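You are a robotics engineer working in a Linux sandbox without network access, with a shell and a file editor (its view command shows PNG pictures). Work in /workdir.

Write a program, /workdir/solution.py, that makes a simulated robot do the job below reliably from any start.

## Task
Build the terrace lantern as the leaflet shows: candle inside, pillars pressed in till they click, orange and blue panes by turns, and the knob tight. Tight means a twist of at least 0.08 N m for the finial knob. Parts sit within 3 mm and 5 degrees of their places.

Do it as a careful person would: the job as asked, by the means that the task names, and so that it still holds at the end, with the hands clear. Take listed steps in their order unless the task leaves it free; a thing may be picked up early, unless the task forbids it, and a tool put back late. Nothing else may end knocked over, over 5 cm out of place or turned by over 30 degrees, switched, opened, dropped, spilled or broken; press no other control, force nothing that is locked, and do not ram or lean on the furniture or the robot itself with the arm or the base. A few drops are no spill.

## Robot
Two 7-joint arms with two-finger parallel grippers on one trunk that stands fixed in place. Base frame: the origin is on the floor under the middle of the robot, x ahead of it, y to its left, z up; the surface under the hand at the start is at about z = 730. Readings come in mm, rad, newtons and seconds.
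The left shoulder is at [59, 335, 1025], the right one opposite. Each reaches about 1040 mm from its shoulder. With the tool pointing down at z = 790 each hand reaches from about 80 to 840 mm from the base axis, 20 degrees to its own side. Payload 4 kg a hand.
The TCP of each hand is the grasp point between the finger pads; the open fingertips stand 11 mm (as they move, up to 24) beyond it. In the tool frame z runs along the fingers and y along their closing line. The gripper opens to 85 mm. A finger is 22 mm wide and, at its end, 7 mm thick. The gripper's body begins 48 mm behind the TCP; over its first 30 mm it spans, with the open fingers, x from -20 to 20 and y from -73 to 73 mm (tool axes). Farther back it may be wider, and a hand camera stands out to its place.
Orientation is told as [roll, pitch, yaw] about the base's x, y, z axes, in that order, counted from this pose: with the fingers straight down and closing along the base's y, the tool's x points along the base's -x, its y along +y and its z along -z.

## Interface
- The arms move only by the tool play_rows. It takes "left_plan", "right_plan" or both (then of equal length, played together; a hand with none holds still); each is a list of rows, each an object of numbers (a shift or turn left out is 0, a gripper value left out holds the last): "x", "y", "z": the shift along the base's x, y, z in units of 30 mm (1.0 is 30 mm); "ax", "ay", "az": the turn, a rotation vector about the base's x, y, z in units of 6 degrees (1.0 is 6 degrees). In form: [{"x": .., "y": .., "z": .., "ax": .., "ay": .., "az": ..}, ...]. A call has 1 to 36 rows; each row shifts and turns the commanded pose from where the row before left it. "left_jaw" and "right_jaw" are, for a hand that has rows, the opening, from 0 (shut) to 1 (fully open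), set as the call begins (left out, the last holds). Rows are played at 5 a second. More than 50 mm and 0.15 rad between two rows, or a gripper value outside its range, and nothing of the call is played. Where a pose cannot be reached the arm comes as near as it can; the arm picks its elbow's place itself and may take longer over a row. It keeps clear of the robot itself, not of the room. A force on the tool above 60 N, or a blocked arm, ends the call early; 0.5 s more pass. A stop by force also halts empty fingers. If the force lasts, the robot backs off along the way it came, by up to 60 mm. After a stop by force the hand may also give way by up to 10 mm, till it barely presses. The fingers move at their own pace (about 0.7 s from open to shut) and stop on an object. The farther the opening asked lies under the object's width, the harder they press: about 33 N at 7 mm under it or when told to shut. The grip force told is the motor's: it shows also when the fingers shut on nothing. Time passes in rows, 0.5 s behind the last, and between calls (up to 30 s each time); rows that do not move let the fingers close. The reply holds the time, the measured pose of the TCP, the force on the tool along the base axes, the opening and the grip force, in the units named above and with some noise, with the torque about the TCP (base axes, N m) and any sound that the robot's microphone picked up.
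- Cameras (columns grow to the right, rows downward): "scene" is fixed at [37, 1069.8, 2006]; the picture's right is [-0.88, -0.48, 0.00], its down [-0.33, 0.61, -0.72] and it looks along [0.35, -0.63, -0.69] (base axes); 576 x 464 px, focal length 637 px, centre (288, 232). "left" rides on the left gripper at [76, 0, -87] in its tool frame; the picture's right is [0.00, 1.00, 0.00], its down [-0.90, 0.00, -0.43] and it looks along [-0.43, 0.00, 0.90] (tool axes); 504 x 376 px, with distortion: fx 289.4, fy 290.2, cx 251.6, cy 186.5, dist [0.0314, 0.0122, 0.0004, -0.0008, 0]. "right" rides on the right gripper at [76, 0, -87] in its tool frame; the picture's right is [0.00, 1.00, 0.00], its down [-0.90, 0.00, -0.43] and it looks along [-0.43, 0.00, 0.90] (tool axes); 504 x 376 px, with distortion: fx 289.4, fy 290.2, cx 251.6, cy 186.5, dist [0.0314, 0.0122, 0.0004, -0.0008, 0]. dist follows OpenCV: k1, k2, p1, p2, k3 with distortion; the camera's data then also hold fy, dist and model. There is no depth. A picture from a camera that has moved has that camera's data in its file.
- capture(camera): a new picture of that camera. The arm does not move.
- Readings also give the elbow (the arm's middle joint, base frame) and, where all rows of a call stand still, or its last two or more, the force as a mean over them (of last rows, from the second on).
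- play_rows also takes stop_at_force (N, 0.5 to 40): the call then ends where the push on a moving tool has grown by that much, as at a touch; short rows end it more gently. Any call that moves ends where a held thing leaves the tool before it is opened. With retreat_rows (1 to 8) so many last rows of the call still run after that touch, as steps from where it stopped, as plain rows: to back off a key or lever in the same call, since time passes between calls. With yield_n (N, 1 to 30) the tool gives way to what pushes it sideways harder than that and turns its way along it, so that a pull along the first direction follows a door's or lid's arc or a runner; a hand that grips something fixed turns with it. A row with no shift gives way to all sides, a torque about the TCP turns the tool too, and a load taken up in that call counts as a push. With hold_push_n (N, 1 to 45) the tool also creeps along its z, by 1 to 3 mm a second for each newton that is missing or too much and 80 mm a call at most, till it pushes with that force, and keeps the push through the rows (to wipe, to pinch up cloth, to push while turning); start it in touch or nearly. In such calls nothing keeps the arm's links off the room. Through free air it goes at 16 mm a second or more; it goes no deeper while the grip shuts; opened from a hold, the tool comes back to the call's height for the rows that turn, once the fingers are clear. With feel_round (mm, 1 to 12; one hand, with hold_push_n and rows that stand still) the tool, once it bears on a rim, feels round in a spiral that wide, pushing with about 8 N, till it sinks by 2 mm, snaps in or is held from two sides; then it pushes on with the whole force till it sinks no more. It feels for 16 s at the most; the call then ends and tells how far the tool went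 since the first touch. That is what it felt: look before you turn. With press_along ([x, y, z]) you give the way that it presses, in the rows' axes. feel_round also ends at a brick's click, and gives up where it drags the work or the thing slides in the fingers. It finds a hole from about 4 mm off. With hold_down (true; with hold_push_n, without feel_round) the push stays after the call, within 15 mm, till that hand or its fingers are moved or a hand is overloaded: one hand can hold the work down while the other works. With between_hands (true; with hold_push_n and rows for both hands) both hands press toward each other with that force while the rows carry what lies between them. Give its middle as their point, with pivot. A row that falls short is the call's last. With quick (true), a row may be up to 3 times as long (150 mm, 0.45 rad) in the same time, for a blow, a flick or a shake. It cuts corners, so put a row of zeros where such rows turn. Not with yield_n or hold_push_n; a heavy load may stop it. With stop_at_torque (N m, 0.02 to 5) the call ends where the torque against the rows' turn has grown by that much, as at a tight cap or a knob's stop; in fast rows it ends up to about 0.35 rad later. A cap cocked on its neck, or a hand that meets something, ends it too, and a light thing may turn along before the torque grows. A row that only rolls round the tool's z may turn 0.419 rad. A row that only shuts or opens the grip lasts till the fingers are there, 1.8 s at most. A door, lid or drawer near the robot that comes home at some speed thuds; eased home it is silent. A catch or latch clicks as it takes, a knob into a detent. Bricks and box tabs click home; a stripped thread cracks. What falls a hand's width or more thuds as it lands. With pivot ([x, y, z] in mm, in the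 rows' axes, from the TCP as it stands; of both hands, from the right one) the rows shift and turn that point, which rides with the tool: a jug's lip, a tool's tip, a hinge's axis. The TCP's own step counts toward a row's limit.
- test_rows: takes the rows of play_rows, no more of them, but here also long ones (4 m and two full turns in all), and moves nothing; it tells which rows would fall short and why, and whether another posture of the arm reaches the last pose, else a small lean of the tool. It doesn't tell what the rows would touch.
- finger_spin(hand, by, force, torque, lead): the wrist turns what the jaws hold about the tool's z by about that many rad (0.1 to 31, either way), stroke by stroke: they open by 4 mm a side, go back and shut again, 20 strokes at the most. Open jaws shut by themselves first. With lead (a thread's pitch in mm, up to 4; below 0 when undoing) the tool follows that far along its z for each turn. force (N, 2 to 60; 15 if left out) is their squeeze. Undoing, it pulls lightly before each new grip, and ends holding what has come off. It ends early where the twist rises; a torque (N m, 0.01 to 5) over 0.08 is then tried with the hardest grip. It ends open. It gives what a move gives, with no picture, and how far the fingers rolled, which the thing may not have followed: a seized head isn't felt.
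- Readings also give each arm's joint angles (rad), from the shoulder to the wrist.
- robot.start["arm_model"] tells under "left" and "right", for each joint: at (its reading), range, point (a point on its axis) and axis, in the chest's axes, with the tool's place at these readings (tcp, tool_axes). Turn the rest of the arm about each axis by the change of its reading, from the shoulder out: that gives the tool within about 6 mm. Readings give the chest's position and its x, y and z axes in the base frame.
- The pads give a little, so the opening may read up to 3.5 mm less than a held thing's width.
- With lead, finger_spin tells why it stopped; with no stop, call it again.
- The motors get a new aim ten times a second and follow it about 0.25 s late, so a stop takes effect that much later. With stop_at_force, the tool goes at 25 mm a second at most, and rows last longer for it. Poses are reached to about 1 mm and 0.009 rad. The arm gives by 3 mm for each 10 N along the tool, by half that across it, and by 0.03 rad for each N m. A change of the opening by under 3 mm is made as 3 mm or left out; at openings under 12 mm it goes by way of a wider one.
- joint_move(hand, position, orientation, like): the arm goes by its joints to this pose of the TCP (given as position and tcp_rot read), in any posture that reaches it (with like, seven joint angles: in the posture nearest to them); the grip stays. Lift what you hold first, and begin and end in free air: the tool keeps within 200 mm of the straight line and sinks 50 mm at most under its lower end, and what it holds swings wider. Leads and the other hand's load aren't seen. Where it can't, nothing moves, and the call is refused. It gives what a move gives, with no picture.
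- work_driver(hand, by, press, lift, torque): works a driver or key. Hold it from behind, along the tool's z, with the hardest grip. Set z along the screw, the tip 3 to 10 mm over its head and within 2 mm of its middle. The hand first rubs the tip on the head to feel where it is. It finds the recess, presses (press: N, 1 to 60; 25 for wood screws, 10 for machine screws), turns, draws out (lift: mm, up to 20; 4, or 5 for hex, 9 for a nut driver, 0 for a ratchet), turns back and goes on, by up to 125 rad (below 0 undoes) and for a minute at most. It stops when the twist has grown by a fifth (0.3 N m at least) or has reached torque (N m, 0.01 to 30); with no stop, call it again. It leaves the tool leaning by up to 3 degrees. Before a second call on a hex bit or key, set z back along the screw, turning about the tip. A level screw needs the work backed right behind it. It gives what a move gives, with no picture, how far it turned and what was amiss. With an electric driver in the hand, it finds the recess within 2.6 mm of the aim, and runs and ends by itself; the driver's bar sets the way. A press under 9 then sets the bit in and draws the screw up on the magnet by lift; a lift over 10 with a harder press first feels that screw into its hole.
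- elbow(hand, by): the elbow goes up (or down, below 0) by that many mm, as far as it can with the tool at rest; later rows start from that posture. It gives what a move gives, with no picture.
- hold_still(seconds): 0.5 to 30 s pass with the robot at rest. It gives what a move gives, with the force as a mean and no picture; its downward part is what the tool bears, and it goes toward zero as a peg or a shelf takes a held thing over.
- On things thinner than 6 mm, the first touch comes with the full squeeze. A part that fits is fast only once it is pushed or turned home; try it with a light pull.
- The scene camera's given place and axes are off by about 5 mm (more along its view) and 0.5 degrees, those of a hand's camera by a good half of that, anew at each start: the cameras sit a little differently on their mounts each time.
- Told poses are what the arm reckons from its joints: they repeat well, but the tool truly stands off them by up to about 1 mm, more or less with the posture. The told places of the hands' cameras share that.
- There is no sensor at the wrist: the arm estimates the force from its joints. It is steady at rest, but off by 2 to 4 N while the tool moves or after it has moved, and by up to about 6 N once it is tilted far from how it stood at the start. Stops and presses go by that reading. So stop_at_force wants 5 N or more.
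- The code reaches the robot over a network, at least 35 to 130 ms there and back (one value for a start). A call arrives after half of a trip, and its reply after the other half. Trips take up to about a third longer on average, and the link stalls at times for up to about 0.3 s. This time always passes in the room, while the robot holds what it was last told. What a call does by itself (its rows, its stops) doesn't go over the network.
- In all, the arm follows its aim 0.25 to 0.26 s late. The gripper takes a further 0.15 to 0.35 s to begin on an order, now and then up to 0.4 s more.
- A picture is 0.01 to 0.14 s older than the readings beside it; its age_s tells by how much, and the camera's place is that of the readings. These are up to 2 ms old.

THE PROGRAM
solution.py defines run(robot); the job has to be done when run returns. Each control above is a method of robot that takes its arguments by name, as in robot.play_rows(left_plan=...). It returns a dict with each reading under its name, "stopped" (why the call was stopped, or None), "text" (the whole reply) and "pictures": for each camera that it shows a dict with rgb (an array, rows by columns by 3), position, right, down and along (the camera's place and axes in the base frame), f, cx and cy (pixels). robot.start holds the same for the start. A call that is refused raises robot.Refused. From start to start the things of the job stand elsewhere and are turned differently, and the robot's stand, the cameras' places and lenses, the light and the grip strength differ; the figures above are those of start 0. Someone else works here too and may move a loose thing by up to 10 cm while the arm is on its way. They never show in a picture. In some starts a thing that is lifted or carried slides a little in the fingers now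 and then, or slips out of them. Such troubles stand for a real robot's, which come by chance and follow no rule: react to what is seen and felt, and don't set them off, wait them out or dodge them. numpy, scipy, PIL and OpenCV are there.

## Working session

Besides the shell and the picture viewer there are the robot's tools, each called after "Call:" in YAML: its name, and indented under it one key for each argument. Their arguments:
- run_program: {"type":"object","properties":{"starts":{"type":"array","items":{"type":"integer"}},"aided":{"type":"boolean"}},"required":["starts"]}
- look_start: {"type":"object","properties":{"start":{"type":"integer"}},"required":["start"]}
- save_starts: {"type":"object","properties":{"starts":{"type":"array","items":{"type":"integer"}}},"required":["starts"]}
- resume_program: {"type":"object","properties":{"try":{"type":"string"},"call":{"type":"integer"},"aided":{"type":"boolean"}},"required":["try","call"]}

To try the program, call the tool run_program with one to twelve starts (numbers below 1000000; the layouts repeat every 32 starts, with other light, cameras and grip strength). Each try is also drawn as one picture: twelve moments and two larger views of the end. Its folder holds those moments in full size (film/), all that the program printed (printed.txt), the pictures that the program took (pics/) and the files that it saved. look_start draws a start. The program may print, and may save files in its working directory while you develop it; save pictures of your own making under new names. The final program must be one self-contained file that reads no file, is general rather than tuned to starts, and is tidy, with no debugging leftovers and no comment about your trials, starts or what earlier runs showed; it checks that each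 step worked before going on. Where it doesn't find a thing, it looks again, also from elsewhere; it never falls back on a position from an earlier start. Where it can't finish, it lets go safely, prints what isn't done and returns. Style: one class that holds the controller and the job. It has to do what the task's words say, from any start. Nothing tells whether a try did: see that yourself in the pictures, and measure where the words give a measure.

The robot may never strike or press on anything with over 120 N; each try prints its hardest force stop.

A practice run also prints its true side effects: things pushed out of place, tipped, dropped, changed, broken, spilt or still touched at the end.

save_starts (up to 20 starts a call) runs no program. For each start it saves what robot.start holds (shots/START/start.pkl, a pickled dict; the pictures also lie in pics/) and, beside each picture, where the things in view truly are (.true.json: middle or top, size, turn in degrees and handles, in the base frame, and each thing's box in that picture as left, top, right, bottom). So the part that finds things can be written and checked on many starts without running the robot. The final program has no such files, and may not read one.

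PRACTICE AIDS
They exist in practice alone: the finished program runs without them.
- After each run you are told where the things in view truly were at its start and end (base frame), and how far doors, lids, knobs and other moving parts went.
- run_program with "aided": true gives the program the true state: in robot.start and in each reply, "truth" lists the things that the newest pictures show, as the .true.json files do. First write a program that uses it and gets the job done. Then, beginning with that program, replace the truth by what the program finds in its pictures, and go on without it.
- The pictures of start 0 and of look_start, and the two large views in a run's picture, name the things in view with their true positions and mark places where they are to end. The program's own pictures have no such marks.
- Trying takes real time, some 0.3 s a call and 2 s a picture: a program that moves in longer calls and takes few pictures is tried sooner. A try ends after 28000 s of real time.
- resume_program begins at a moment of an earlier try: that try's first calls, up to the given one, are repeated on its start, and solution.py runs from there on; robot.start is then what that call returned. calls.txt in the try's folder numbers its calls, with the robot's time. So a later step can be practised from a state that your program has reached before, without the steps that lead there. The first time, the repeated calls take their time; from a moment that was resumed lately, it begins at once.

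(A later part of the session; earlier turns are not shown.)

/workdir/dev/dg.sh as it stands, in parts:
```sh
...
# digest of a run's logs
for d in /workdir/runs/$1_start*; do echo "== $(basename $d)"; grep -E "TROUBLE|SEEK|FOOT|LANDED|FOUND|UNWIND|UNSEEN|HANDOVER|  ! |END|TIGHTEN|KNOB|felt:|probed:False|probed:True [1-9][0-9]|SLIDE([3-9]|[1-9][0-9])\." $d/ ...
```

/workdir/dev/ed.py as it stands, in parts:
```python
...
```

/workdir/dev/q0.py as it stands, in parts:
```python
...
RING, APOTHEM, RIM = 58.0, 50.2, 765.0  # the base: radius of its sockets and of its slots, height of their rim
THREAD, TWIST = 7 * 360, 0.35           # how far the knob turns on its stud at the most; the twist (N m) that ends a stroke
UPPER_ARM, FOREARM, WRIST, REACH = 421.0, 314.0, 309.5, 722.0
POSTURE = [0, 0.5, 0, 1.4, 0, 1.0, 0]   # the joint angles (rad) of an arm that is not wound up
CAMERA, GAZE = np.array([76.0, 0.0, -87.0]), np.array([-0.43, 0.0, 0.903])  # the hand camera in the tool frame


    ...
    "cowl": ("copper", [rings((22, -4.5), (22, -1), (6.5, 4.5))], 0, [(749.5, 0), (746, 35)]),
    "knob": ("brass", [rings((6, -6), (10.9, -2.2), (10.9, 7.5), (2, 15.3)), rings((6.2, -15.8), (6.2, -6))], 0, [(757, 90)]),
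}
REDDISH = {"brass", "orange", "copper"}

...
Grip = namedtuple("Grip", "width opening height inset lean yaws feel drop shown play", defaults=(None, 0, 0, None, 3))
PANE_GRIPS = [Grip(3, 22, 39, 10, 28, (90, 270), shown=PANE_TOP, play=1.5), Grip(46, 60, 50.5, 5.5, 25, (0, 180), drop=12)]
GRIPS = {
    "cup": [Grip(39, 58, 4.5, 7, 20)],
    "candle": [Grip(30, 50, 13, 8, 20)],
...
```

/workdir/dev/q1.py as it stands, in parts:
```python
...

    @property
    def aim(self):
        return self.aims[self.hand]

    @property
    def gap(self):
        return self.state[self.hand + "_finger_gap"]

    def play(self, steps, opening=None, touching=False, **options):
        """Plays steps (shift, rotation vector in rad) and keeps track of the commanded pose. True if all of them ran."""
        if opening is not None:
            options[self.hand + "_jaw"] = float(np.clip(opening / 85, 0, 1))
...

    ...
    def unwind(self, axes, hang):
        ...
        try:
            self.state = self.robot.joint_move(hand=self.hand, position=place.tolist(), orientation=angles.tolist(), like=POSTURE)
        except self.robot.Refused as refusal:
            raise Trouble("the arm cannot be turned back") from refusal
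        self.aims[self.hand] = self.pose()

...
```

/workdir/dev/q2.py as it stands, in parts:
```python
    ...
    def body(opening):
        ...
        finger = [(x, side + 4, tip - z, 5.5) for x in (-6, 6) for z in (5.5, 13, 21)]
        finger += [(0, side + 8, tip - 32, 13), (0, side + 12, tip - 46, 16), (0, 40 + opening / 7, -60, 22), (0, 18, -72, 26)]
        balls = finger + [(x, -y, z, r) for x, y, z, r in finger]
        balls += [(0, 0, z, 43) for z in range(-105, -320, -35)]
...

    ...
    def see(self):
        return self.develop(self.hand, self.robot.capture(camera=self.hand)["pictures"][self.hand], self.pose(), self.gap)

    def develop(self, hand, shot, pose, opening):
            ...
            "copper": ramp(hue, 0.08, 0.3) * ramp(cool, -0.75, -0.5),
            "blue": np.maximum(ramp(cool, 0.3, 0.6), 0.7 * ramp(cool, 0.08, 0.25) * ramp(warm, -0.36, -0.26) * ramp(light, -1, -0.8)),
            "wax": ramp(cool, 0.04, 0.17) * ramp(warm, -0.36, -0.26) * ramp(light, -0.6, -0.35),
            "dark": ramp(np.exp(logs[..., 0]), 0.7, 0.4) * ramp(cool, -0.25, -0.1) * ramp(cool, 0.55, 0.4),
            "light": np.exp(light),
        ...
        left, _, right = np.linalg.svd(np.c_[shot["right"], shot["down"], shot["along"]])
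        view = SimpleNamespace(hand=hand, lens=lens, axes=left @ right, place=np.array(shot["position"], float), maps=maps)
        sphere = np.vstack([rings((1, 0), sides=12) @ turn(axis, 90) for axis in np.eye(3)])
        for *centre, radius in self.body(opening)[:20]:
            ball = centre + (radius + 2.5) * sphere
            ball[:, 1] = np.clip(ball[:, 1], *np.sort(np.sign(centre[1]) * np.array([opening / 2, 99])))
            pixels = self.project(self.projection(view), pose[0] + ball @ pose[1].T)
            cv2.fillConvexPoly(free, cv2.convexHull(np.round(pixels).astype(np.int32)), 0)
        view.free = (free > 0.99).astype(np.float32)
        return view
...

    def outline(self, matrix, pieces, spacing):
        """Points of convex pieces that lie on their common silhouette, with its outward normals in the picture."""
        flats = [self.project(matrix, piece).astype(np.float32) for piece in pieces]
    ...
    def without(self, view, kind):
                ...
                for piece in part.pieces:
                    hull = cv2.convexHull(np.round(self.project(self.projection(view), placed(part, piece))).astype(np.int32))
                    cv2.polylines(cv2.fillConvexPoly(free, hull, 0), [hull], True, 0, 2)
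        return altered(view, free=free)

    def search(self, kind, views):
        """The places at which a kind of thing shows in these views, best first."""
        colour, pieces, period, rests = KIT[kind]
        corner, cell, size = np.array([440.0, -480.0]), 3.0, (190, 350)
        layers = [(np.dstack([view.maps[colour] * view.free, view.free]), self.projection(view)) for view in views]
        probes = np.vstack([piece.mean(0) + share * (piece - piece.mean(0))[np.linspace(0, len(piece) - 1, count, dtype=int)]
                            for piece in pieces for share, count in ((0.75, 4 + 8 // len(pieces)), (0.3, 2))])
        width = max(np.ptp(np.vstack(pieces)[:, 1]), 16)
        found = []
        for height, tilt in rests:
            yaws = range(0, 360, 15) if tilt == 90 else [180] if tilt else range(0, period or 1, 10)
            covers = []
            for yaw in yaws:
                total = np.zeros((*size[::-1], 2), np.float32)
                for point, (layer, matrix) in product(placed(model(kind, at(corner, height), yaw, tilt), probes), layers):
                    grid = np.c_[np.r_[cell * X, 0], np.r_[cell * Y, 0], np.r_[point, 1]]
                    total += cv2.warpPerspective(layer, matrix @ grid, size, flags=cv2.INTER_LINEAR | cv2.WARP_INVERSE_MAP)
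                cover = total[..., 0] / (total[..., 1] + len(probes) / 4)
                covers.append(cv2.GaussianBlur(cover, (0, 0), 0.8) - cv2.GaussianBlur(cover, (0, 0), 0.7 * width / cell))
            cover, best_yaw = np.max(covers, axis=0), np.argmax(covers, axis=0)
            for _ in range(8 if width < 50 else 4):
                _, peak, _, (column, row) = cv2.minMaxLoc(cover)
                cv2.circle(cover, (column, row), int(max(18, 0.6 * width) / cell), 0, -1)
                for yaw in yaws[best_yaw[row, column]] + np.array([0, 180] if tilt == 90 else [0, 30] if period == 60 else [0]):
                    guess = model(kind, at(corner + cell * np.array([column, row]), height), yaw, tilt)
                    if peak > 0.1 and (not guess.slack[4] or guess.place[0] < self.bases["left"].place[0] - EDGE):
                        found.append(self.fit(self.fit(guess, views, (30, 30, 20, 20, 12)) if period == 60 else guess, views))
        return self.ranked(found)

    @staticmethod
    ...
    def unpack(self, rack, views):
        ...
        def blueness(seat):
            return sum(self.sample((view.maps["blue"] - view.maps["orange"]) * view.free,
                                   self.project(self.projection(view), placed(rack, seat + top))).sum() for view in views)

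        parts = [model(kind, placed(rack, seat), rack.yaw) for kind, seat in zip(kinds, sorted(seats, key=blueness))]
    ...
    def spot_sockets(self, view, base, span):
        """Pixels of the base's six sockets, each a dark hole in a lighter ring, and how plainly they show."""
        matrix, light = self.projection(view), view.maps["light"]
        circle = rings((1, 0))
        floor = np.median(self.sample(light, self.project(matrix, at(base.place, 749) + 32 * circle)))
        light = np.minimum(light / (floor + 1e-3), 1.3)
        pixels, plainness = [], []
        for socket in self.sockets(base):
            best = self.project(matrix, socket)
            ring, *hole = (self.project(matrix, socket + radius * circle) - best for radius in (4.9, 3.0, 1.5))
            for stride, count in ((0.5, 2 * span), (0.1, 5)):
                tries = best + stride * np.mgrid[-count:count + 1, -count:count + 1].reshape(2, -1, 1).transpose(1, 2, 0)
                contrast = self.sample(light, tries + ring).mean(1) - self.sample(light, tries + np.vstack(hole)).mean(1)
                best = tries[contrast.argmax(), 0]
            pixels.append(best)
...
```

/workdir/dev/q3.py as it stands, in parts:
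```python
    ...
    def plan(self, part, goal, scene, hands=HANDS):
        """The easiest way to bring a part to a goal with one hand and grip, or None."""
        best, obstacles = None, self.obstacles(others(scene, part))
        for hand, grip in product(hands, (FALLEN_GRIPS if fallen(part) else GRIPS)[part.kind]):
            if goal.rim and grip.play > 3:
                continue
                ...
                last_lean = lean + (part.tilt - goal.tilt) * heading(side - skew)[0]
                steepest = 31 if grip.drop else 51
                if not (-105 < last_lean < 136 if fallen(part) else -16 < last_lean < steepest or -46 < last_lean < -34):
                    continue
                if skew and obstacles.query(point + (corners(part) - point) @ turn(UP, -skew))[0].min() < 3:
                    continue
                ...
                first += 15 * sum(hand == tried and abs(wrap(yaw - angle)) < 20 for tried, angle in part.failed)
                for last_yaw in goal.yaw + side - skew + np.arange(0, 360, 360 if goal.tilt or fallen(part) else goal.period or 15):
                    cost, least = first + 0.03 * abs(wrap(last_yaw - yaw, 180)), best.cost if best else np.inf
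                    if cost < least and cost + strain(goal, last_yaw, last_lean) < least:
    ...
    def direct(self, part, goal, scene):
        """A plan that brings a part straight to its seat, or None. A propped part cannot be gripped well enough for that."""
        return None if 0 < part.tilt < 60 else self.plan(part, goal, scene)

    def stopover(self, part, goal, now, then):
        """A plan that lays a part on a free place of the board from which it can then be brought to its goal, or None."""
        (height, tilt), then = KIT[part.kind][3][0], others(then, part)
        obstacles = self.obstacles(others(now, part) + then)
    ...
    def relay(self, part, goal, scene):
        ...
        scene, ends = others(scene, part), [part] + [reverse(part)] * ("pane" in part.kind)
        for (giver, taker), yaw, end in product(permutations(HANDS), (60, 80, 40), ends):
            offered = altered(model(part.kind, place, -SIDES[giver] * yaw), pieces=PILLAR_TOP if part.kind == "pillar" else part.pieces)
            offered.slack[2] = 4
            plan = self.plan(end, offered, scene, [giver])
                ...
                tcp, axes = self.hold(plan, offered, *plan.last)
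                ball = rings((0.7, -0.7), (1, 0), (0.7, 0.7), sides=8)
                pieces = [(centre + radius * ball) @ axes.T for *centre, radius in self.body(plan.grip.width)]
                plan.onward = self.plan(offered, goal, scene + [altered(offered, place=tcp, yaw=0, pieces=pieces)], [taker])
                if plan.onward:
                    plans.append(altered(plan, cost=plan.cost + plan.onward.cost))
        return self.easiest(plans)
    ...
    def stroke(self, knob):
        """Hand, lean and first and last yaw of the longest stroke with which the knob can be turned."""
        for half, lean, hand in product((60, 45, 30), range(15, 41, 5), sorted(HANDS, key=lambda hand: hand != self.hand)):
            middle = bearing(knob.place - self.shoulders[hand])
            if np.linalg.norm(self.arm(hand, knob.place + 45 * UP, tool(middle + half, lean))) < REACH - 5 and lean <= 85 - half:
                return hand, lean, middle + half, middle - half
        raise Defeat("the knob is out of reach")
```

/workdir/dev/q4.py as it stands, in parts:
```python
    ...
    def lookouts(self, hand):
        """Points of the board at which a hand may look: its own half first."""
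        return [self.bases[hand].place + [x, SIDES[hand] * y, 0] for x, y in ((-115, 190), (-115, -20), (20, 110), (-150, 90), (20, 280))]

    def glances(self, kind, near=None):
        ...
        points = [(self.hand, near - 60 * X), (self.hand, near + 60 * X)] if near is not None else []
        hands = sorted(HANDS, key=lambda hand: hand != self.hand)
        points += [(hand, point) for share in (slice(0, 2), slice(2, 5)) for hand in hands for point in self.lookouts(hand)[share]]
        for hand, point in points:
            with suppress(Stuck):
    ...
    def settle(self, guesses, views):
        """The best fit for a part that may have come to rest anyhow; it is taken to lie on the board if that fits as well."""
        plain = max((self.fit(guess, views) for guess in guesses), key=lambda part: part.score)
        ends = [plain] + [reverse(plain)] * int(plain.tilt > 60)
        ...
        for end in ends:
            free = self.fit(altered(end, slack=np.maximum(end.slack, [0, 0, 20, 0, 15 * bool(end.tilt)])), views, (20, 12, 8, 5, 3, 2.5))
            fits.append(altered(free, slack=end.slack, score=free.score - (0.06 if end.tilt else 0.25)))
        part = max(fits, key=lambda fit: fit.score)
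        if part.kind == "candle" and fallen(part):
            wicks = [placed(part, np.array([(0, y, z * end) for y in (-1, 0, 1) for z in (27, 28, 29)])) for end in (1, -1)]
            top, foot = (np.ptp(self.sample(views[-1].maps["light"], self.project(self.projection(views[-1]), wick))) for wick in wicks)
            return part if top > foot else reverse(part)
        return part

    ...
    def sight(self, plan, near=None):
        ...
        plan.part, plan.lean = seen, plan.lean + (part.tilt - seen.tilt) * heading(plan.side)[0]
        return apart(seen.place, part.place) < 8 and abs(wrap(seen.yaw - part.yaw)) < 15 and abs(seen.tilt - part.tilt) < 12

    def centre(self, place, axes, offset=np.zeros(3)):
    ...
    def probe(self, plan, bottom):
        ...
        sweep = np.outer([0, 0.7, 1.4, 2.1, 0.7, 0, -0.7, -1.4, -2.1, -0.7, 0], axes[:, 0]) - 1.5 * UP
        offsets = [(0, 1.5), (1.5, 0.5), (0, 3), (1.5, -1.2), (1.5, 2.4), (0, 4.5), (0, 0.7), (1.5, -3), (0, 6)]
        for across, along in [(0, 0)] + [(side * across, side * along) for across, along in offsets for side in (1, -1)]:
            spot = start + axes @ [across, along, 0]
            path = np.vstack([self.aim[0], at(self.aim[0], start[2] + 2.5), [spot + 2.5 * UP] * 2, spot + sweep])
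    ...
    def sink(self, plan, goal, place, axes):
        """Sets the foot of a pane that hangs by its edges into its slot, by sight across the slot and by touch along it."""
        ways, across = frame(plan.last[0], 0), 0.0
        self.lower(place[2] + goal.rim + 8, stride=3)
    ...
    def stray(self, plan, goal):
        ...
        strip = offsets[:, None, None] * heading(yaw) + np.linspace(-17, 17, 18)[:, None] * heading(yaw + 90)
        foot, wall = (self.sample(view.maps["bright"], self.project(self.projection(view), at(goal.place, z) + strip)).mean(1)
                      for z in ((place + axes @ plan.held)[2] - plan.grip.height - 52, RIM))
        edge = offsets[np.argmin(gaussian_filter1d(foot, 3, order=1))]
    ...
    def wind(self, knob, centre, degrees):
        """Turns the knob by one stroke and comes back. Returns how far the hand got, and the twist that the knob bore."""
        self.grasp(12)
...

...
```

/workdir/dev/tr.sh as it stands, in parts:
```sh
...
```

```bash
cd /workdir/dev; python - <<'E'
from ed import edit
edit('reg.py', "p=model(k,np.array(pl,float),y,90);", "p=model(k,at(L.bases['left'].place+[-170,pl[1],0],pl[2]),y,90); L.loose=L.loose[:13];")
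E
python reg.py > reg0.txt; sed -n 6,8p reg0.txt
cat > e2.py <<'E'
from ed import edit
edit('q0.py',
'''THREAD, TWIST = 7 * 360, 0.35           # how far the knob turns on its stud at the most; the twist (N m) that ends a stroke
UPPER_ARM, FOREARM, WRIST, REACH = 421.0, 314.0, 309.5, 722.0
POSTURE = [0, 0.5, 0, 1.4, 0, 1.0, 0]   # the joint angles (rad) of an arm that is not wound up
CAMERA, GAZE = np.array([76.0, 0.0, -87.0]), np.array([-0.43, 0.0, 0.903])  # the hand camera in the tool frame
''','''THREAD = 7 * 360                        # how far the knob turns on its stud at the most
TWIST = 0.35                            # the twist (N m) that ends a stroke on the knob
UPPER_ARM, FOREARM, WRIST = 421.0, 314.0, 309.5
REACH = 722.0                           # from the shoulder to the wrist
POSTURE = [0, 0.5, 0, 1.4, 0, 1.0, 0]   # the joint angles (rad) of an arm that is not wound up
CAMERA = np.array([76.0, 0.0, -87.0])   # the hand camera's place in the tool frame
GAZE = np.array([-0.43, 0.0, 0.903])    # and the way it looks
LOOKOUTS = [(-115, 190), (-115, -20), (20, 110), (-150, 90), (20, 280)]  # from the base, for the left hand
''',
'''    "knob": ("brass", [rings((6, -6), (10.9, -2.2), (10.9, 7.5), (2, 15.3)), rings((6.2, -15.8), (6.2, -6))], 0, [(757, 90)]),
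''','''    "knob": ("brass", [rings((6, -6), (10.9, -2.2), (10.9, 7.5), (2, 15.3)), rings((6.2, -15.8), (6.2, -6))],
             0, [(757, 90)]),
''',
'''PANE_GRIPS = [Grip(3, 22, 39, 10, 28, (90, 270), shown=PANE_TOP, play=1.5), Grip(46, 60, 50.5, 5.5, 25, (0, 180), drop=12)]
''','''PANE_GRIPS = [Grip(3, 22, 39, 10, 28, (90, 270), shown=PANE_TOP, play=1.5),
              Grip(46, 60, 50.5, 5.5, 25, (0, 180), drop=12)]
''')
edit('q1.py',
'''        """Plays steps (shift, rotation vector in rad) and keeps track of the commanded pose. True if all of them ran."""
''','''        """Plays steps (shift, rotation vector in rad) and keeps track of the commanded pose. True if all ran."""
''',
'''            self.state = self.robot.joint_move(hand=self.hand, position=place.tolist(), orientation=angles.tolist(), like=POSTURE)
''','''            self.state = self.robot.joint_move(hand=self.hand, position=place.tolist(), orientation=angles.tolist(),
                                               like=POSTURE)
''')
edit('q2.py',
'''        finger += [(0, side + 8, tip - 32, 13), (0, side + 12, tip - 46, 16), (0, 40 + opening / 7, -60, 22), (0, 18, -72, 26)]
''','''        finger += [(0, side + 8, tip - 32, 13), (0, side + 12, tip - 46, 16)]
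        finger += [(0, 40 + opening / 7, -60, 22), (0, 18, -72, 26)]
''',
'''        return self.develop(self.hand, self.robot.capture(camera=self.hand)["pictures"][self.hand], self.pose(), self.gap)
''','''        shot = self.robot.capture(camera=self.hand)["pictures"][self.hand]
        return self.develop(self.hand, shot, self.pose(), self.gap)
''',
'''            "blue": np.maximum(ramp(cool, 0.3, 0.6), 0.7 * ramp(cool, 0.08, 0.25) * ramp(warm, -0.36, -0.26) * ramp(light, -1, -0.8)),
''','''            "blue": np.maximum(ramp(cool, 0.3, 0.6),
                               0.7 * ramp(cool, 0.08, 0.25) * ramp(warm, -0.36, -0.26) * ramp(light, -1, -0.8)),
''',
'''        view = SimpleNamespace(hand=hand, lens=lens, axes=left @ right, place=np.array(shot["position"], float), maps=maps)
        sphere = np.vstack([rings((1, 0), sides=12) @ turn(axis, 90) for axis in np.eye(3)])
''','''        place = np.array(shot["position"], float)
        view = SimpleNamespace(hand=hand, lens=lens, axes=left @ right, place=place, maps=maps)
        sphere = np.vstack([rings((1, 0), sides=12) @ turn(axis, 90) for axis in np.eye(3)])
''',
'''            pixels = self.project(self.projection(view), pose[0] + ball @ pose[1].T)
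            cv2.fillConvexPoly(free, cv2.convexHull(np.round(pixels).astype(np.int32)), 0)
''','''            cv2.fillConvexPoly(free, self.shadow(view, pose[0] + ball @ pose[1].T), 0)
''',
'''    def outline(self, matrix, pieces, spacing):
''','''    def shadow(self, view, points):
        """The polygon that a convex body covers in a view."""
        return cv2.convexHull(np.round(self.project(self.projection(view), points)).astype(np.int32))

    def read(self, view, colour, points):
        """How strongly a colour shows at these points of the room."""
        return self.sample(view.maps[colour], self.project(self.projection(view), points))

    def outline(self, matrix, pieces, spacing):
''',
'''                    hull = cv2.convexHull(np.round(self.project(self.projection(view), placed(part, piece))).astype(np.int32))
''','''                    hull = self.shadow(view, placed(part, piece))
''',
'''    def search(self, kind, views):
        """The places at which a kind of thing shows in these views, best first."""
        colour, pieces, period, rests = KIT[kind]
        corner, cell, size = np.array([440.0, -480.0]), 3.0, (190, 350)
        layers = [(np.dstack([view.maps[colour] * view.free, view.free]), self.projection(view)) for view in views]
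        probes = np.vstack([piece.mean(0) + share * (piece - piece.mean(0))[np.linspace(0, len(piece) - 1, count, dtype=int)]
                            for piece in pieces for share, count in ((0.75, 4 + 8 // len(pieces)), (0.3, 2))])
        width = max(np.ptp(np.vstack(pieces)[:, 1]), 16)
        found = []
        for height, tilt in rests:
            yaws = range(0, 360, 15) if tilt == 90 else [180] if tilt else range(0, period or 1, 10)
            covers = []
            for yaw in yaws:
                total = np.zeros((*size[::-1], 2), np.float32)
                for point, (layer, matrix) in product(placed(model(kind, at(corner, height), yaw, tilt), probes), layers):
                    grid = np.c_[np.r_[cell * X, 0], np.r_[cell * Y, 0], np.r_[point, 1]]
                    total += cv2.warpPerspective(layer, matrix @ grid, size, flags=cv2.INTER_LINEAR | cv2.WARP_INVERSE_MAP)
                cover = total[..., 0] / (total[..., 1] + len(probes) / 4)
                covers.append(cv2.GaussianBlur(cover, (0, 0), 0.8) - cv2.GaussianBlur(cover, (0, 0), 0.7 * width / cell))
            cover, best_yaw = np.max(covers, axis=0), np.argmax(covers, axis=0)
            for _ in range(8 if width < 50 else 4):
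                _, peak, _, (column, row) = cv2.minMaxLoc(cover)
                cv2.circle(cover, (column, row), int(max(18, 0.6 * width) / cell), 0, -1)
                for yaw in yaws[best_yaw[row, column]] + np.array([0, 180] if tilt == 90 else [0, 30] if period == 60 else [0]):
                    guess = model(kind, at(corner + cell * np.array([column, row]), height), yaw, tilt)
                    if peak > 0.1 and (not guess.slack[4] or guess.place[0] < self.bases["left"].place[0] - EDGE):
                        found.append(self.fit(self.fit(guess, views, (30, 30, 20, 20, 12)) if period == 60 else guess, views))
        return self.ranked(found)
''','''    def cover(self, part, views, width):
        """A map of the board: how much more of a part's colour shows if it stands there than round about."""
        probes = []
        for piece, (share, count) in product(part.pieces, ((0.75, 4 + 8 // len(part.pieces)), (0.3, 2))):
            middle = piece.mean(axis=0)
            probes += list(middle + share * (piece - middle)[np.linspace(0, len(piece) - 1, count, dtype=int)])
        total = np.zeros((*MAP_SIZE[::-1], 2), np.float32)
        for view in views:
            layer, matrix = np.dstack([view.maps[part.colour] * view.free, view.free]), self.projection(view)
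            for point in placed(part, np.array(probes)):
                grid = np.c_[np.r_[MAP_CELL * X, 0], np.r_[MAP_CELL * Y, 0], np.r_[point, 1]]
                total += cv2.warpPerspective(layer, matrix @ grid, MAP_SIZE, flags=cv2.INTER_LINEAR | cv2.WARP_INVERSE_MAP)
        share = total[..., 0] / (total[..., 1] + len(probes) / 4)
        return cv2.GaussianBlur(share, (0, 0), 0.8) - cv2.GaussianBlur(share, (0, 0), 0.7 * width / MAP_CELL)

    def search(self, kind, views):
        """The places at which a kind of thing shows in these views, best first."""
        _, pieces, period, rests = KIT[kind]
        width, guesses = max(np.ptp(np.vstack(pieces)[:, 1]), 16), []
        for height, tilt in rests:
            yaws = range(0, 360, 15) if tilt == 90 else [180] if tilt else range(0, period or 1, 10)
            twins = [0, 180] if tilt == 90 else [0, 30] if period == 60 else [0]
            covers = [self.cover(model(kind, at(MAP_CORNER, height), yaw, tilt), views, width) for yaw in yaws]
            cover, best_yaw = np.max(covers, axis=0), np.argmax(covers, axis=0)
            for _ in range(8 if width < 50 else 4):
                _, peak, _, (column, row) = cv2.minMaxLoc(cover)
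                cv2.circle(cover, (column, row), int(max(18, 0.6 * width) / MAP_CELL), 0, -1)
                place = at(MAP_CORNER + MAP_CELL * np.array([column, row]), height)
                if peak > 0.1 and (not 0 < tilt < 60 or place[0] < self.bases["left"].place[0] - EDGE):
                    guesses += [model(kind, place, yaws[best_yaw[row, column]] + twin, tilt) for twin in twins]
        if period == 60:
            guesses = [self.fit(guess, views, (30, 30, 20, 20, 12)) for guess in guesses]
        return self.ranked(self.fit(guess, views) for guess in guesses)
''',
'''            return sum(self.sample((view.maps["blue"] - view.maps["orange"]) * view.free,
                                   self.project(self.projection(view), placed(rack, seat + top))).sum() for view in views)
''','''            points = placed(rack, seat + top)
            return sum(self.sample((view.maps["blue"] - view.maps["orange"]) * view.free,
                                   self.project(self.projection(view), points)).sum() for view in views)
''',
'''        matrix, light = self.projection(view), view.maps["light"]
        circle = rings((1, 0))
        floor = np.median(self.sample(light, self.project(matrix, at(base.place, 749) + 32 * circle)))
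        light = np.minimum(light / (floor + 1e-3), 1.3)
''','''        matrix, circle = self.projection(view), rings((1, 0))
        floor = np.median(self.read(view, "light", at(base.place, 749) + 32 * circle))
        light = np.minimum(view.maps["light"] / (floor + 1e-3), 1.3)
''',
'''            ring, *hole = (self.project(matrix, socket + radius * circle) - best for radius in (4.9, 3.0, 1.5))
            for stride, count in ((0.5, 2 * span), (0.1, 5)):
                tries = best + stride * np.mgrid[-count:count + 1, -count:count + 1].reshape(2, -1, 1).transpose(1, 2, 0)
                contrast = self.sample(light, tries + ring).mean(1) - self.sample(light, tries + np.vstack(hole)).mean(1)
''','''            ring = self.project(matrix, socket + 4.9 * circle) - best
            hole = self.project(matrix, socket + np.vstack([3.0 * circle, 1.5 * circle])) - best
            for stride, count in ((0.5, 2 * span), (0.1, 5)):
                tries = best + stride * np.array(list(product(range(-count, count + 1), repeat=2)))[:, None]
                contrast = self.sample(light, tries + ring).mean(1) - self.sample(light, tries + hole).mean(1)
''')
edit('q0.py','''LOOKOUTS = ''','''MAP_CORNER, MAP_CELL, MAP_SIZE = np.array([440.0, -480.0]), 3.0, (190, 350)  # the grid on which things are sought
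LOOKOUTS = ''')
edit('q3.py',
'''        """A plan that brings a part straight to its seat, or None. A propped part cannot be gripped well enough for that."""
''','''        """A plan that brings a part straight to its seat, or None. A propped part must be laid flat first."""
''',
'''        """A plan that lays a part on a free place of the board from which it can then be brought to its goal, or None."""
''','''        """A plan that lays a part on a free place from which it can then be brought to its goal, or None."""
''',
'''                steepest = 31 if grip.drop else 51
                if not (-105 < last_lean < 136 if fallen(part) else -16 < last_lean < steepest or -46 < last_lean < -34):
                    continue
''','''                leans = [(-105, 136)] if fallen(part) else [(-16, 31 if grip.drop else 51), (-46, -34)]
                if not any(low < last_lean < high for low, high in leans):
                    continue
''',
'''                for last_yaw in goal.yaw + side - skew + np.arange(0, 360, 360 if goal.tilt or fallen(part) else goal.period or 15):
''','''                for last_yaw in goal.yaw + side - skew + np.arange(0, 360, period):
''',
'''        best, obstacles = None, self.obstacles(others(scene, part))
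''','''        best, obstacles = None, self.obstacles(others(scene, part))
        period = 360 if goal.tilt or fallen(part) else goal.period or 15
''',
'''        for (giver, taker), yaw, end in product(permutations(HANDS), (60, 80, 40), ends):
            offered = altered(model(part.kind, place, -SIDES[giver] * yaw), pieces=PILLAR_TOP if part.kind == "pillar" else part.pieces)
''','''        shown = PILLAR_TOP if part.kind == "pillar" else part.pieces
        ball = rings((0.7, -0.7), (1, 0), (0.7, 0.7), sides=8)
        for (giver, taker), yaw, end in product(permutations(HANDS), (60, 80, 40), ends):
            offered = altered(model(part.kind, place, -SIDES[giver] * yaw), pieces=shown)
''',
'''                ball = rings((0.7, -0.7), (1, 0), (0.7, 0.7), sides=8)
                pieces = [(centre + radius * ball) @ axes.T for *centre, radius in self.body(plan.grip.width)]
                plan.onward = self.plan(offered, goal, scene + [altered(offered, place=tcp, yaw=0, pieces=pieces)], [taker])
''','''                pieces = [(centre + radius * ball) @ axes.T for *centre, radius in self.body(plan.grip.width)]
                giving_hand = altered(offered, place=tcp, yaw=0, pieces=pieces)
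                plan.onward = self.plan(offered, goal, scene + [giving_hand], [taker])
''',
'''        for half, lean, hand in product((60, 45, 30), range(15, 41, 5), sorted(HANDS, key=lambda hand: hand != self.hand)):
            middle = bearing(knob.place - self.shoulders[hand])
            if np.linalg.norm(self.arm(hand, knob.place + 45 * UP, tool(middle + half, lean))) < REACH - 5 and lean <= 85 - half:
''','''        for half, lean, hand in product((60, 45, 30), range(15, 41, 5), self.hands):
            middle = bearing(knob.place - self.shoulders[hand])
            span = np.linalg.norm(self.arm(hand, knob.place + 45 * UP, tool(middle + half, lean)))
            if span < REACH - 5 and lean <= 85 - half:
''')
edit('q1.py','''    @property
    def gap(self):
''','''    @property
    def hands(self):
        """Both hands, the one at work first."""
        return sorted(HANDS, key=lambda hand: hand != self.hand)

    @property
    def gap(self):
''')
edit('q4.py',
'''        return [self.bases[hand].place + [x, SIDES[hand] * y, 0] for x, y in ((-115, 190), (-115, -20), (20, 110), (-150, 90), (20, 280))]
''','''        return [self.bases[hand].place + [x, SIDES[hand] * y, 0] for x, y in LOOKOUTS]
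''',
'''        hands = sorted(HANDS, key=lambda hand: hand != self.hand)
        points += [(hand, point) for share in (slice(0, 2), slice(2, 5)) for hand in hands for point in self.lookouts(hand)[share]]
''','''        for share, hand in product((slice(0, 2), slice(2, 5)), self.hands):
            points += [(hand, point) for point in self.lookouts(hand)[share]]
''',
'''        """The best fit for a part that may have come to rest anyhow; it is taken to lie on the board if that fits as well."""
''','''        """The best fit for a part that may have come to rest anyhow; lying on the board if that fits as well."""
''',
'''            free = self.fit(altered(end, slack=np.maximum(end.slack, [0, 0, 20, 0, 15 * bool(end.tilt)])), views, (20, 12, 8, 5, 3, 2.5))
''','''            slack = np.maximum(end.slack, [0, 0, 20, 0, 15 * bool(end.tilt)])
            free = self.fit(altered(end, slack=slack), views, (20, 12, 8, 5, 3, 2.5))
''',
'''            wicks = [placed(part, np.array([(0, y, z * end) for y in (-1, 0, 1) for z in (27, 28, 29)])) for end in (1, -1)]
            top, foot = (np.ptp(self.sample(views[-1].maps["light"], self.project(self.projection(views[-1]), wick))) for wick in wicks)
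            return part if top > foot else reverse(part)
''','''            wick = np.array(list(product([0], (-1, 0, 1), (27, 28, 29))))
            return max(part, reverse(part), key=lambda end: np.ptp(self.read(views[-1], "light", placed(end, wick))))
''',
'''        return apart(seen.place, part.place) < 8 and abs(wrap(seen.yaw - part.yaw)) < 15 and abs(seen.tilt - part.tilt) < 12
''','''        turned = abs(wrap(seen.yaw - part.yaw)) >= 15 or abs(seen.tilt - part.tilt) >= 12
        return apart(seen.place, part.place) < 8 and not turned
''',
'''        offsets = [(0, 1.5), (1.5, 0.5), (0, 3), (1.5, -1.2), (1.5, 2.4), (0, 4.5), (0, 0.7), (1.5, -3), (0, 6)]
        for across, along in [(0, 0)] + [(side * across, side * along) for across, along in offsets for side in (1, -1)]:
''','''        offsets = [(0, 1.5), (1.5, 0.5), (0, 3), (1.5, -1.2), (1.5, 2.4), (0, 4.5), (0, 0.7), (1.5, -3), (0, 6)]
        for across, along in [(0, 0)] + [side * np.array(offset) for offset in offsets for side in (1, -1)]:
''',
'''        """Sets the foot of a pane that hangs by its edges into its slot, by sight across the slot and by touch along it."""
''','''        """Sets the foot of a pane held by its edges into its slot: by sight across the slot, by touch along it."""
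''',
'''        foot, wall = (self.sample(view.maps["bright"], self.project(self.projection(view), at(goal.place, z) + strip)).mean(1)
''','''        foot, wall = (self.read(view, "bright", at(goal.place, z) + strip).mean(axis=1)
''',
'''        """Turns the knob by one stroke and comes back. Returns how far the hand got, and the twist that the knob bore."""
''','''        """Turns the knob by one stroke and comes back. Returns how far the hand got, and the twist that it met."""
''',
'''            goals += [seated(kind, base.place + APOTHEM * heading(base.yaw + angle), base.yaw + angle) for angle in angles]
''','''            goals += [seated(kind, base.place + APOTHEM * heading(yaw), yaw) for yaw in base.yaw + np.array(angles)]
''')
E
python e2.py && awk 'length>120 {print FILENAME":"FNR": "length": "$0}' q?.py; python reg.py > reg1.txt; diff reg0.txt reg1.txt | cut -c1-250
```

```text
None
None
('~can:r100/0>40/90(18)', 'can:l-35/25>-30(6)')
q2.py:180: 123:                 total += cv2.warpPerspective(layer, matrix @ grid, MAP_SIZE, flags=cv2.INTER_LINEAR | cv2.WARP_INVERSE_MAP)
```

```bash
cd /workdir/dev; python - <<'E'
from ed import edit
edit('q2.py','''                total += cv2.warpPerspective(layer, matrix @ grid, MAP_SIZE, flags=cv2.INTER_LINEAR | cv2.WARP_INVERSE_MAP)
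''','''                total += cv2.warpPerspective(layer, matrix @ grid, MAP_SIZE, None, cv2.INTER_LINEAR | cv2.WARP_INVERSE_MAP)
''') if 0 else edit('q2.py','''                total += cv2.warpPerspective(layer, matrix @ grid, MAP_SIZE, flags=cv2.INTER_LINEAR | cv2.WARP_INVERSE_MAP)
''','''                total += cv2.warpPerspective(layer, matrix @ grid, MAP_SIZE,
                                             flags=cv2.INTER_LINEAR | cv2.WARP_INVERSE_MAP)
''')
E
cat > g41.py <<'E'
import sys
from g11 import *
rng=np.random.default_rng(0)
for kind,z,n in (('pillar',750,40),('orange pane',746.5,30)):
  res=[]
  while len(res)<n:
    s=int(rng.integers(32)); L=world(s); b=L.bases['left'].place; G=L.goals()
    idx=[i for i,g in enumerate(G) if g.kind==kind]; i=int(rng.choice(idx))
    for g in G[:i+1]:
        k=[p for p in L.loose if p.kind==g.kind][0]; L.loose=others(L.loose,k)
    L.fixed+=G[:i]
    p=model(kind,at(b+[rng.uniform(-140,60),rng.uniform(-200,200),0],z),rng.uniform(0,360),90)
    ob=L.obstacles(L.loose+L.fixed); pts=placed(p,np.array([(0,y,zz) for zz in range(-50,51,10) for y in ((-22,0,22) if 'pane' in kind else (0,))]))
    if ob.query(pts)[0].min()<6 or apart(p.place,b)<70: continue
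    t=time.time(); r=L.relay(p,G[i],L.loose+L.fixed+[p]); res.append(bool(r))
    if not r: print(kind,s,'base',b[:2].round(),'rel',(p.place-b)[:2].round(),'yaw %.0f'%p.yaw,'goal',i,'clear %.0f'%ob.query(pts)[0].min())
  print(kind,np.mean(res))
E
time python g41.py
```

```text
pillar 20 base [794.  90.] rel [ 47. 126.] yaw 1 goal 5 clear 57
pillar 13 base [744.  40.] rel [ 38. 174.] yaw 129 goal 4 clear 34
pillar 28 base [744. -10.] rel [  -6. -120.] yaw 339 goal 3 clear 8
pillar 1 base [694. -10.] rel [-119.   52.] yaw 334 goal 4 clear 14
pillar 5 base [694.  40.] rel [  6. 171.] yaw 348 goal 2 clear 29
pillar 8 base [744.  90.] rel [ 52. 170.] yaw 269 goal 6 clear 25
pillar 14 base [744.  90.] rel [ 15. 191.] yaw 212 goal 2 clear 44
pillar 21 base [694. 140.] rel [-20. 185.] yaw 26 goal 5 clear 8
pillar 31 base [744.  90.] rel [-46. 165.] yaw 276 goal 7 clear 22
pillar 27 base [694. -60.] rel [-25. 193.] yaw 301 goal 7 clear 21
pillar 17 base [744. 140.] rel [-102. -173.] yaw 278 goal 5 clear 10
pillar 17 base [744. 140.] rel [ 35. 177.] yaw 94 goal 2 clear 12
pillar 20 base [794.  90.] rel [-43. 200.] yaw 279 goal 6 clear 21
pillar 0.675
orange pane 26 base [744. -10.] rel [-103.  -32.] yaw 136 goal 8 clear 6
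orange pane 23 base [694.  90.] rel [ 12. 142.] yaw 48 goal 8 clear 22
orange pane 15 base [694.  90.] rel [ 57. 127.] yaw 45 goal 8 clear 25
orange pane 11 base [694. -10.] rel [ -27. -123.] yaw 276 goal 8 clear 8
orange pane 28 base [744. -10.] rel [ 20. 134.] yaw 275 goal 9 clear 13
orange pane 28 base [744. -10.] rel [ 46. 120.] yaw 143 goal 10 clear 39
orange pane 30 base [744. 140.] rel [  0. 127.] yaw 89 goal 8 clear 8
orange pane 15 base [694.  90.] rel [-27. 190.] yaw 282 goal 9 clear 14
orange pane 7 base [744.  40.] rel [  58. -102.] yaw 15 goal 8 clear 25
orange pane 19 base [744. -10.] rel [  9. 116.] yaw 347 goal 8 clear 26
orange pane 0 base [694. -10.] rel [ -2. 161.] yaw 213 goal 9 clear 17
orange pane 23 base [694.  90.] rel [  1. 161.] yaw 322 goal 8 clear 21
orange pane 4 base [694. -60.] rel [ -2. 196.] yaw 33 goal 8 clear 17
orange pane 26 base [744. -10.] rel [ 45. 106.] yaw 140 goal 10 clear 24
orange pane 20 base [794.  90.] rel [ 52. 138.] yaw 294 goal 10 clear 39
orange pane 2 base [694. -10.] rel [   3. -140.] yaw 40 goal 10 clear 9
orange pane 30 base [744. 140.] rel [ 37. 159.] yaw 277 goal 8 clear 43
orange pane 13 base [744.  40.] rel [-122.   -4.] yaw 342 goal 10 clear 8
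orange pane 28 base [744. -10.] rel [ -8. 140.] yaw 155 goal 10 clear 11
orange pane 12 base [744. -10.] rel [  28. -105.] yaw 43 goal 8 clear 12
orange pane 6 base [694. -10.] rel [ 10. 181.] yaw 19 goal 8 clear 28
orange pane 0 base [694. -10.] rel [-15. 158.] yaw 132 goal 8 clear 7
orange pane 2 base [694. -10.] rel [  59. -135.] yaw 229 goal 9 clear 8
orange pane 20 base [794.  90.] rel [ 38. 149.] yaw 138 goal 9 clear 56
orange pane 5 base [694.  40.] rel [  2. 141.] yaw 163 goal 8 clear 20
orange pane 28 base [744. -10.] rel [-123.   -6.] yaw 160 goal 9 clear 10
orange pane 15 base [694.  90.] rel [ 47. 110.] yaw 235 goal 8 clear 7
orange pane 0.1
real	5m36.675s
user	5m31.654s
sys	0m1.344s
```

```bash
cd /workdir/runs; for d in 026_* 027_* 029_* 031_* 034_* 035_*; do n=$(grep -c TROUBLE $d/log.txt); if [ $n -gt 0 ]; then echo "== $d $(grep -h 'Not done' $d/printed.txt | cut -c1-60)"; grep -E "TROUBLE|FOUND" $d/log.txt | sed -E 's/ q-?[0-9.,-]+//g; s/ held\[[^]]*\]//g; s/ d\[[^]]*\]//g; s/; the commanded pose is now the.*//; s/#[0-9]+ //g; s/stopped in row//; s/ s[01]\.[0-9]+//g' | cut -c1-170 | head -4; fi; done
```

```text
== 026_start169 Not done: knob, tightening the knob (there is no clear way t
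593 TROUBLE the knob has left the lantern
603   FOUND [ 648. -150.  759.] y515 t130
== 026_start170 Not done: knob, tightening the knob (the knob is not to be s
559 TROUBLE the knob has left the lantern
603 TROUBLE knob l0/50>0/50 UNSEEN the knob is not to be seen
== 026_start172 
73   FOUND [706. 133. 756.] y0 t0
106 TROUBLE cup l-15/16>-30/16 gap58.0/0N RECOVER gap58.0 at[725. 141. 783.] something is in the way to the cup
== 026_start176 
673 TROUBLE the knob has left the lantern
682   FOUND [586. -14. 757.] y353 t90
== 026_start178 Not done: knob, tightening the knob (there is no clear way t
585 TROUBLE the knob has left the lantern
611   FOUND [598.  97. 772.] y285 t156
== 027_start181 
62   FOUND [735. -74. 786.] y0 t0
149   FOUND [575. 101. 757.] y152 t90
149 TROUBLE ~knob l-142/6>-30/6 gap23.5/35N RECOVER gap11.6 at[566. 112. 908.] UNSEEN  17 (left hand): the held thing left the tool
== 027_start185 
67   FOUND [750. 314. 770.] y0 t0
460 TROUBLE blue l0/25>-90/25 gap2.8/36N RECOVER gap0.0 at[633. 254. 962.]  5 (left hand): the held thing left the tool
== 027_start210 Not done: cowl, knob, tightening the knob (the cowl is not t
101   FOUND [771. 178. 770.] y0 t0
657 TROUBLE cowl l-30/20>-30/20 gap43.9/22N under[1.4 0.2] at[ 0.3 -0.3  6.8] RECOVER gap31.6 at[694. -60. 942.] UNSEEN the cowl is not to be seen
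== 029_start192 Not done: tightening the knob (the knob does not get tight).
68   FOUND [509. 256. 741.] y175 t31
1177 TROUBLE the knob does not get tight
== 029_start205 
101 TROUBLE ~cup r1/55>31/11 the hand does not get to its place
== 029_start219 
563 TROUBLE cowl r30/12>30/12 gap43.7/33N RECOVER gap31.3 at[530. -65. 934.] LANDED:False  7 (right hand): the held thing left the tool
== 029_start222 Not done: orange pane, orange pane, orange pane, blue pane, 
68   FOUND [ 806. -101.  786.] y28 t0
357 TROUBLE oranE l92/25>-0/25 gap45.5/41N RECOVER gap34.5 at[640. 427. 986.] LANDED:False UNSEEN the orange pane is not to be seen
== 029_start223 
80   FOUND [750. 364. 770.] y0 t0
98 TROUBLE cup l0/16>-15/16 gap40.0/22N RECOVER gap27.3 at[583. 185. 802.] LANDED:False  5 (left hand): the held thing left the tool
== 031_start257 Not done: orange pane, blue pane, blue pane, blue pane, roof
392   FOUND [776. -15. 760.] y355 t104
392 TROUBLE oranE r89/25>-0/25 gap45.6/29N FOOT[-1.8 -0.3  0. ] at[ 0.5  0.3 15.8] RIM[ 0.5  0.3 15.8] probed:True 45s end[ 1.5 -2.2 11.3] LANDED:False RECOVER gap85.2 at
529 TROUBLE oran l0/45>-90/45 gap2.9/24N at[-0.2  0.3 19. ] SLIDE2.1 RIM[-0.2  0.3 19. ] probed:False 91s RECOVER gap2.9 at[745.  -3. 870.] the orange pane does not go in
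646   FOUND [849.  -2. 743.] y-2 t103
== 031_start259 
449   FOUND [588. 278. 798.] y269 t131
449 TROUBLE blue l-0/20>-30/20 gap2.8/20N RECOVER gap0.0 at[585. 240. 956.] LANDED:False UNSEEN  4 (left hand): the held thing left the tool
== 031_start262 Not done: orange pane, orange pane, orange pane, blue pane, 
399   FOUND [774. -13. 759.] y-1 t104
399 TROUBLE oranE r89/25>0/25 gap45.6/24N FOOT[-0.5  0.1  0.2] at[-0.1  0.2 16.2] RIM[-0.1  0.2 16.2] probed:True 14s end[-2.1 -0.5 10.5] LANDED:False RECOVER gap85.3 at[
533 TROUBLE oran l1/45>-90/45 gap2.8/19N at[ 1.5  0.1 18.9] SLIDE1.4 RIM[ 1.5  0.1 18.9] probed:False 89s RECOVER gap2.8 at[747.  -2. 869.] the orange pane does not go in
663 TROUBLE oran l1/45>-90/45 gap2.8/19N at[-0.3  0.1 24.7] SLIDE7.4 RIM[-0.3  0.1 24.7] probed:False 90s RECOVER gap2.8 at[745.  -3. 875.] the orange pane does not go in
== 031_start263 
86   FOUND [748. 316. 770.] y0 t0
110   FOUND [642.  92. 756.] y0 t0
110 TROUBLE cup l0/20>-15/20 gap27.3/0N RECOVER gap27.3 at[590.  67. 776.] LANDED:False UNSEEN the cup is not in the fingers
566 TROUBLE roof r27/25>15/25 gap28.1/28N RECOVER gap15.9 at[ 764. -182.  920.] LANDED:False  4 (right hand): the held thing left the tool
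== 034_start268 
78   FOUND [749. 265. 770.] y0 t0
494 TROUBLE blue l-0/25>-30/25 gap2.8/36N RECOVER gap0.0 at[632. 165. 955.] LANDED:False  4 (left hand): the held thing left the tool
== 034_start270 
564 TROUBLE cowl l-44/16>-30/16 gap43.5/29N RECOVER gap29.6 at[618. 106. 781.] LANDED:False  3 (left hand): the held thing left the tool
== 034_start275 Not done: pillar, pillar, pillar, pillar, pillar, pillar, or
149 TROUBLE ~cowl r15/30>60/30 the hand does not get to its place
167 TROUBLE ~cowl r15/30>60/30 the hand does not get to its place
185 TROUBLE ~cowl r15/30>60/30 the hand does not get to its place
202 TROUBLE ~cowl r15/30>60/30 the hand does not get to its place
== 034_start277 
503 TROUBLE roof l-30/25>-30/25 gap27.5/28N RECOVER gap16.0 at[731. -73. 842.] LANDED:False  5 (left hand): the held thing left the tool
== 035_start281 
94 TROUBLE cup l15/20>-15/20 gap38.4/26N RECOVER gap27.2 at[748. 239. 900.] LANDED:False  5 (left hand): the held thing left the tool
127   FOUND [743. 225. 770.] y0 t0
== 035_start283 Not done: knob, tightening the knob (the knob is not to be s
340   FOUND [ 585. -186.  770.] y370 t98
340 TROUBLE pill r15/16>15/16 gap9.8/25N at[-0.7  0.3 12.6] SLIDE1.3 RIM[-0.7  0.3 12.6] felt:False  F16:1 F24:20 F32:18 RECOVER gap9.8 at[ 699. -109.  812.] UNSEEN the p
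374   FOUND [ 572. -165.  766.] y54 t109
374 TROUBLE ~pill l-120/25>120/-73 gap0.0/15N RECOVER gap0.0 at[ 553. -193.  796.] LANDED:False UNSEEN the pillar is not in the fingers
== 035_start287 
610   FOUND [630.  40. 757.] y143 t90
610 TROUBLE knob l-30/50>135/-40 gap23.6/35N RECOVER gap11.5 at[606.  36. 794.] LANDED:False UNSEEN  5 (left hand): the held thing left the tool
== 035_start310 
553   FOUND [594.  54. 750.] y0 t0
553 TROUBLE cowl r48/12>30/12 gap31.9/1N RECOVER gap31.9 at[578.  -1. 770.] LANDED:False UNSEEN the cowl is not in the fingers
```

```bash
cd /workdir/dev; cat > mk.sh <<'E'
#!/bin/bash
cd /workdir/dev; cat q0.py q1.py q2.py q3.py q4.py > ../solution.py; python -m py_compile ../solution.py
E
chmod +x mk.sh; ./mk.sh
python - <<'E'
import ast,re,collections
s=open('/workdir/solution.py').read(); t=ast.parse(s)
words=collections.Counter(re.findall(r'[A-Za-z_]\w*',s))
for n in ast.walk(t):
    if isinstance(n,(ast.FunctionDef,ast.ClassDef)) and words[n.name]<2: print('unused def',n.name)
    if isinstance(n,ast.FunctionDef):
        st={x.id for x in ast.walk(n) if isinstance(x,ast.Name) and isinstance(x.ctx,ast.Store)}|{a.arg for a in n.args.args}
        ld={x.id for x in ast.walk(n) if isinstance(x,ast.Name) and isinstance(x.ctx,ast.Load)}
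        u=st-ld-{'_','self'}
        if u: print(n.name,'unused',u)
for n in t.body:
    if isinstance(n,ast.Assign):
        for x in ast.walk(n.targets[0]):
            if isinstance(x,ast.Name) and words[x.id]<2: print('unused const',x.id)
    if isinstance(n,(ast.Import,ast.ImportFrom)):
        for a in n.names:
            if words[a.asname or a.name]<2: print('unused import',a.name)
print(len(s.splitlines()), max(map(len,s.splitlines())))
E
python reg.py > reg1.txt; diff reg0.txt reg1.txt | cut -c1-200; rm -rf /workdir/__pycache__
```

```text
unused def __init__
1290 120
```

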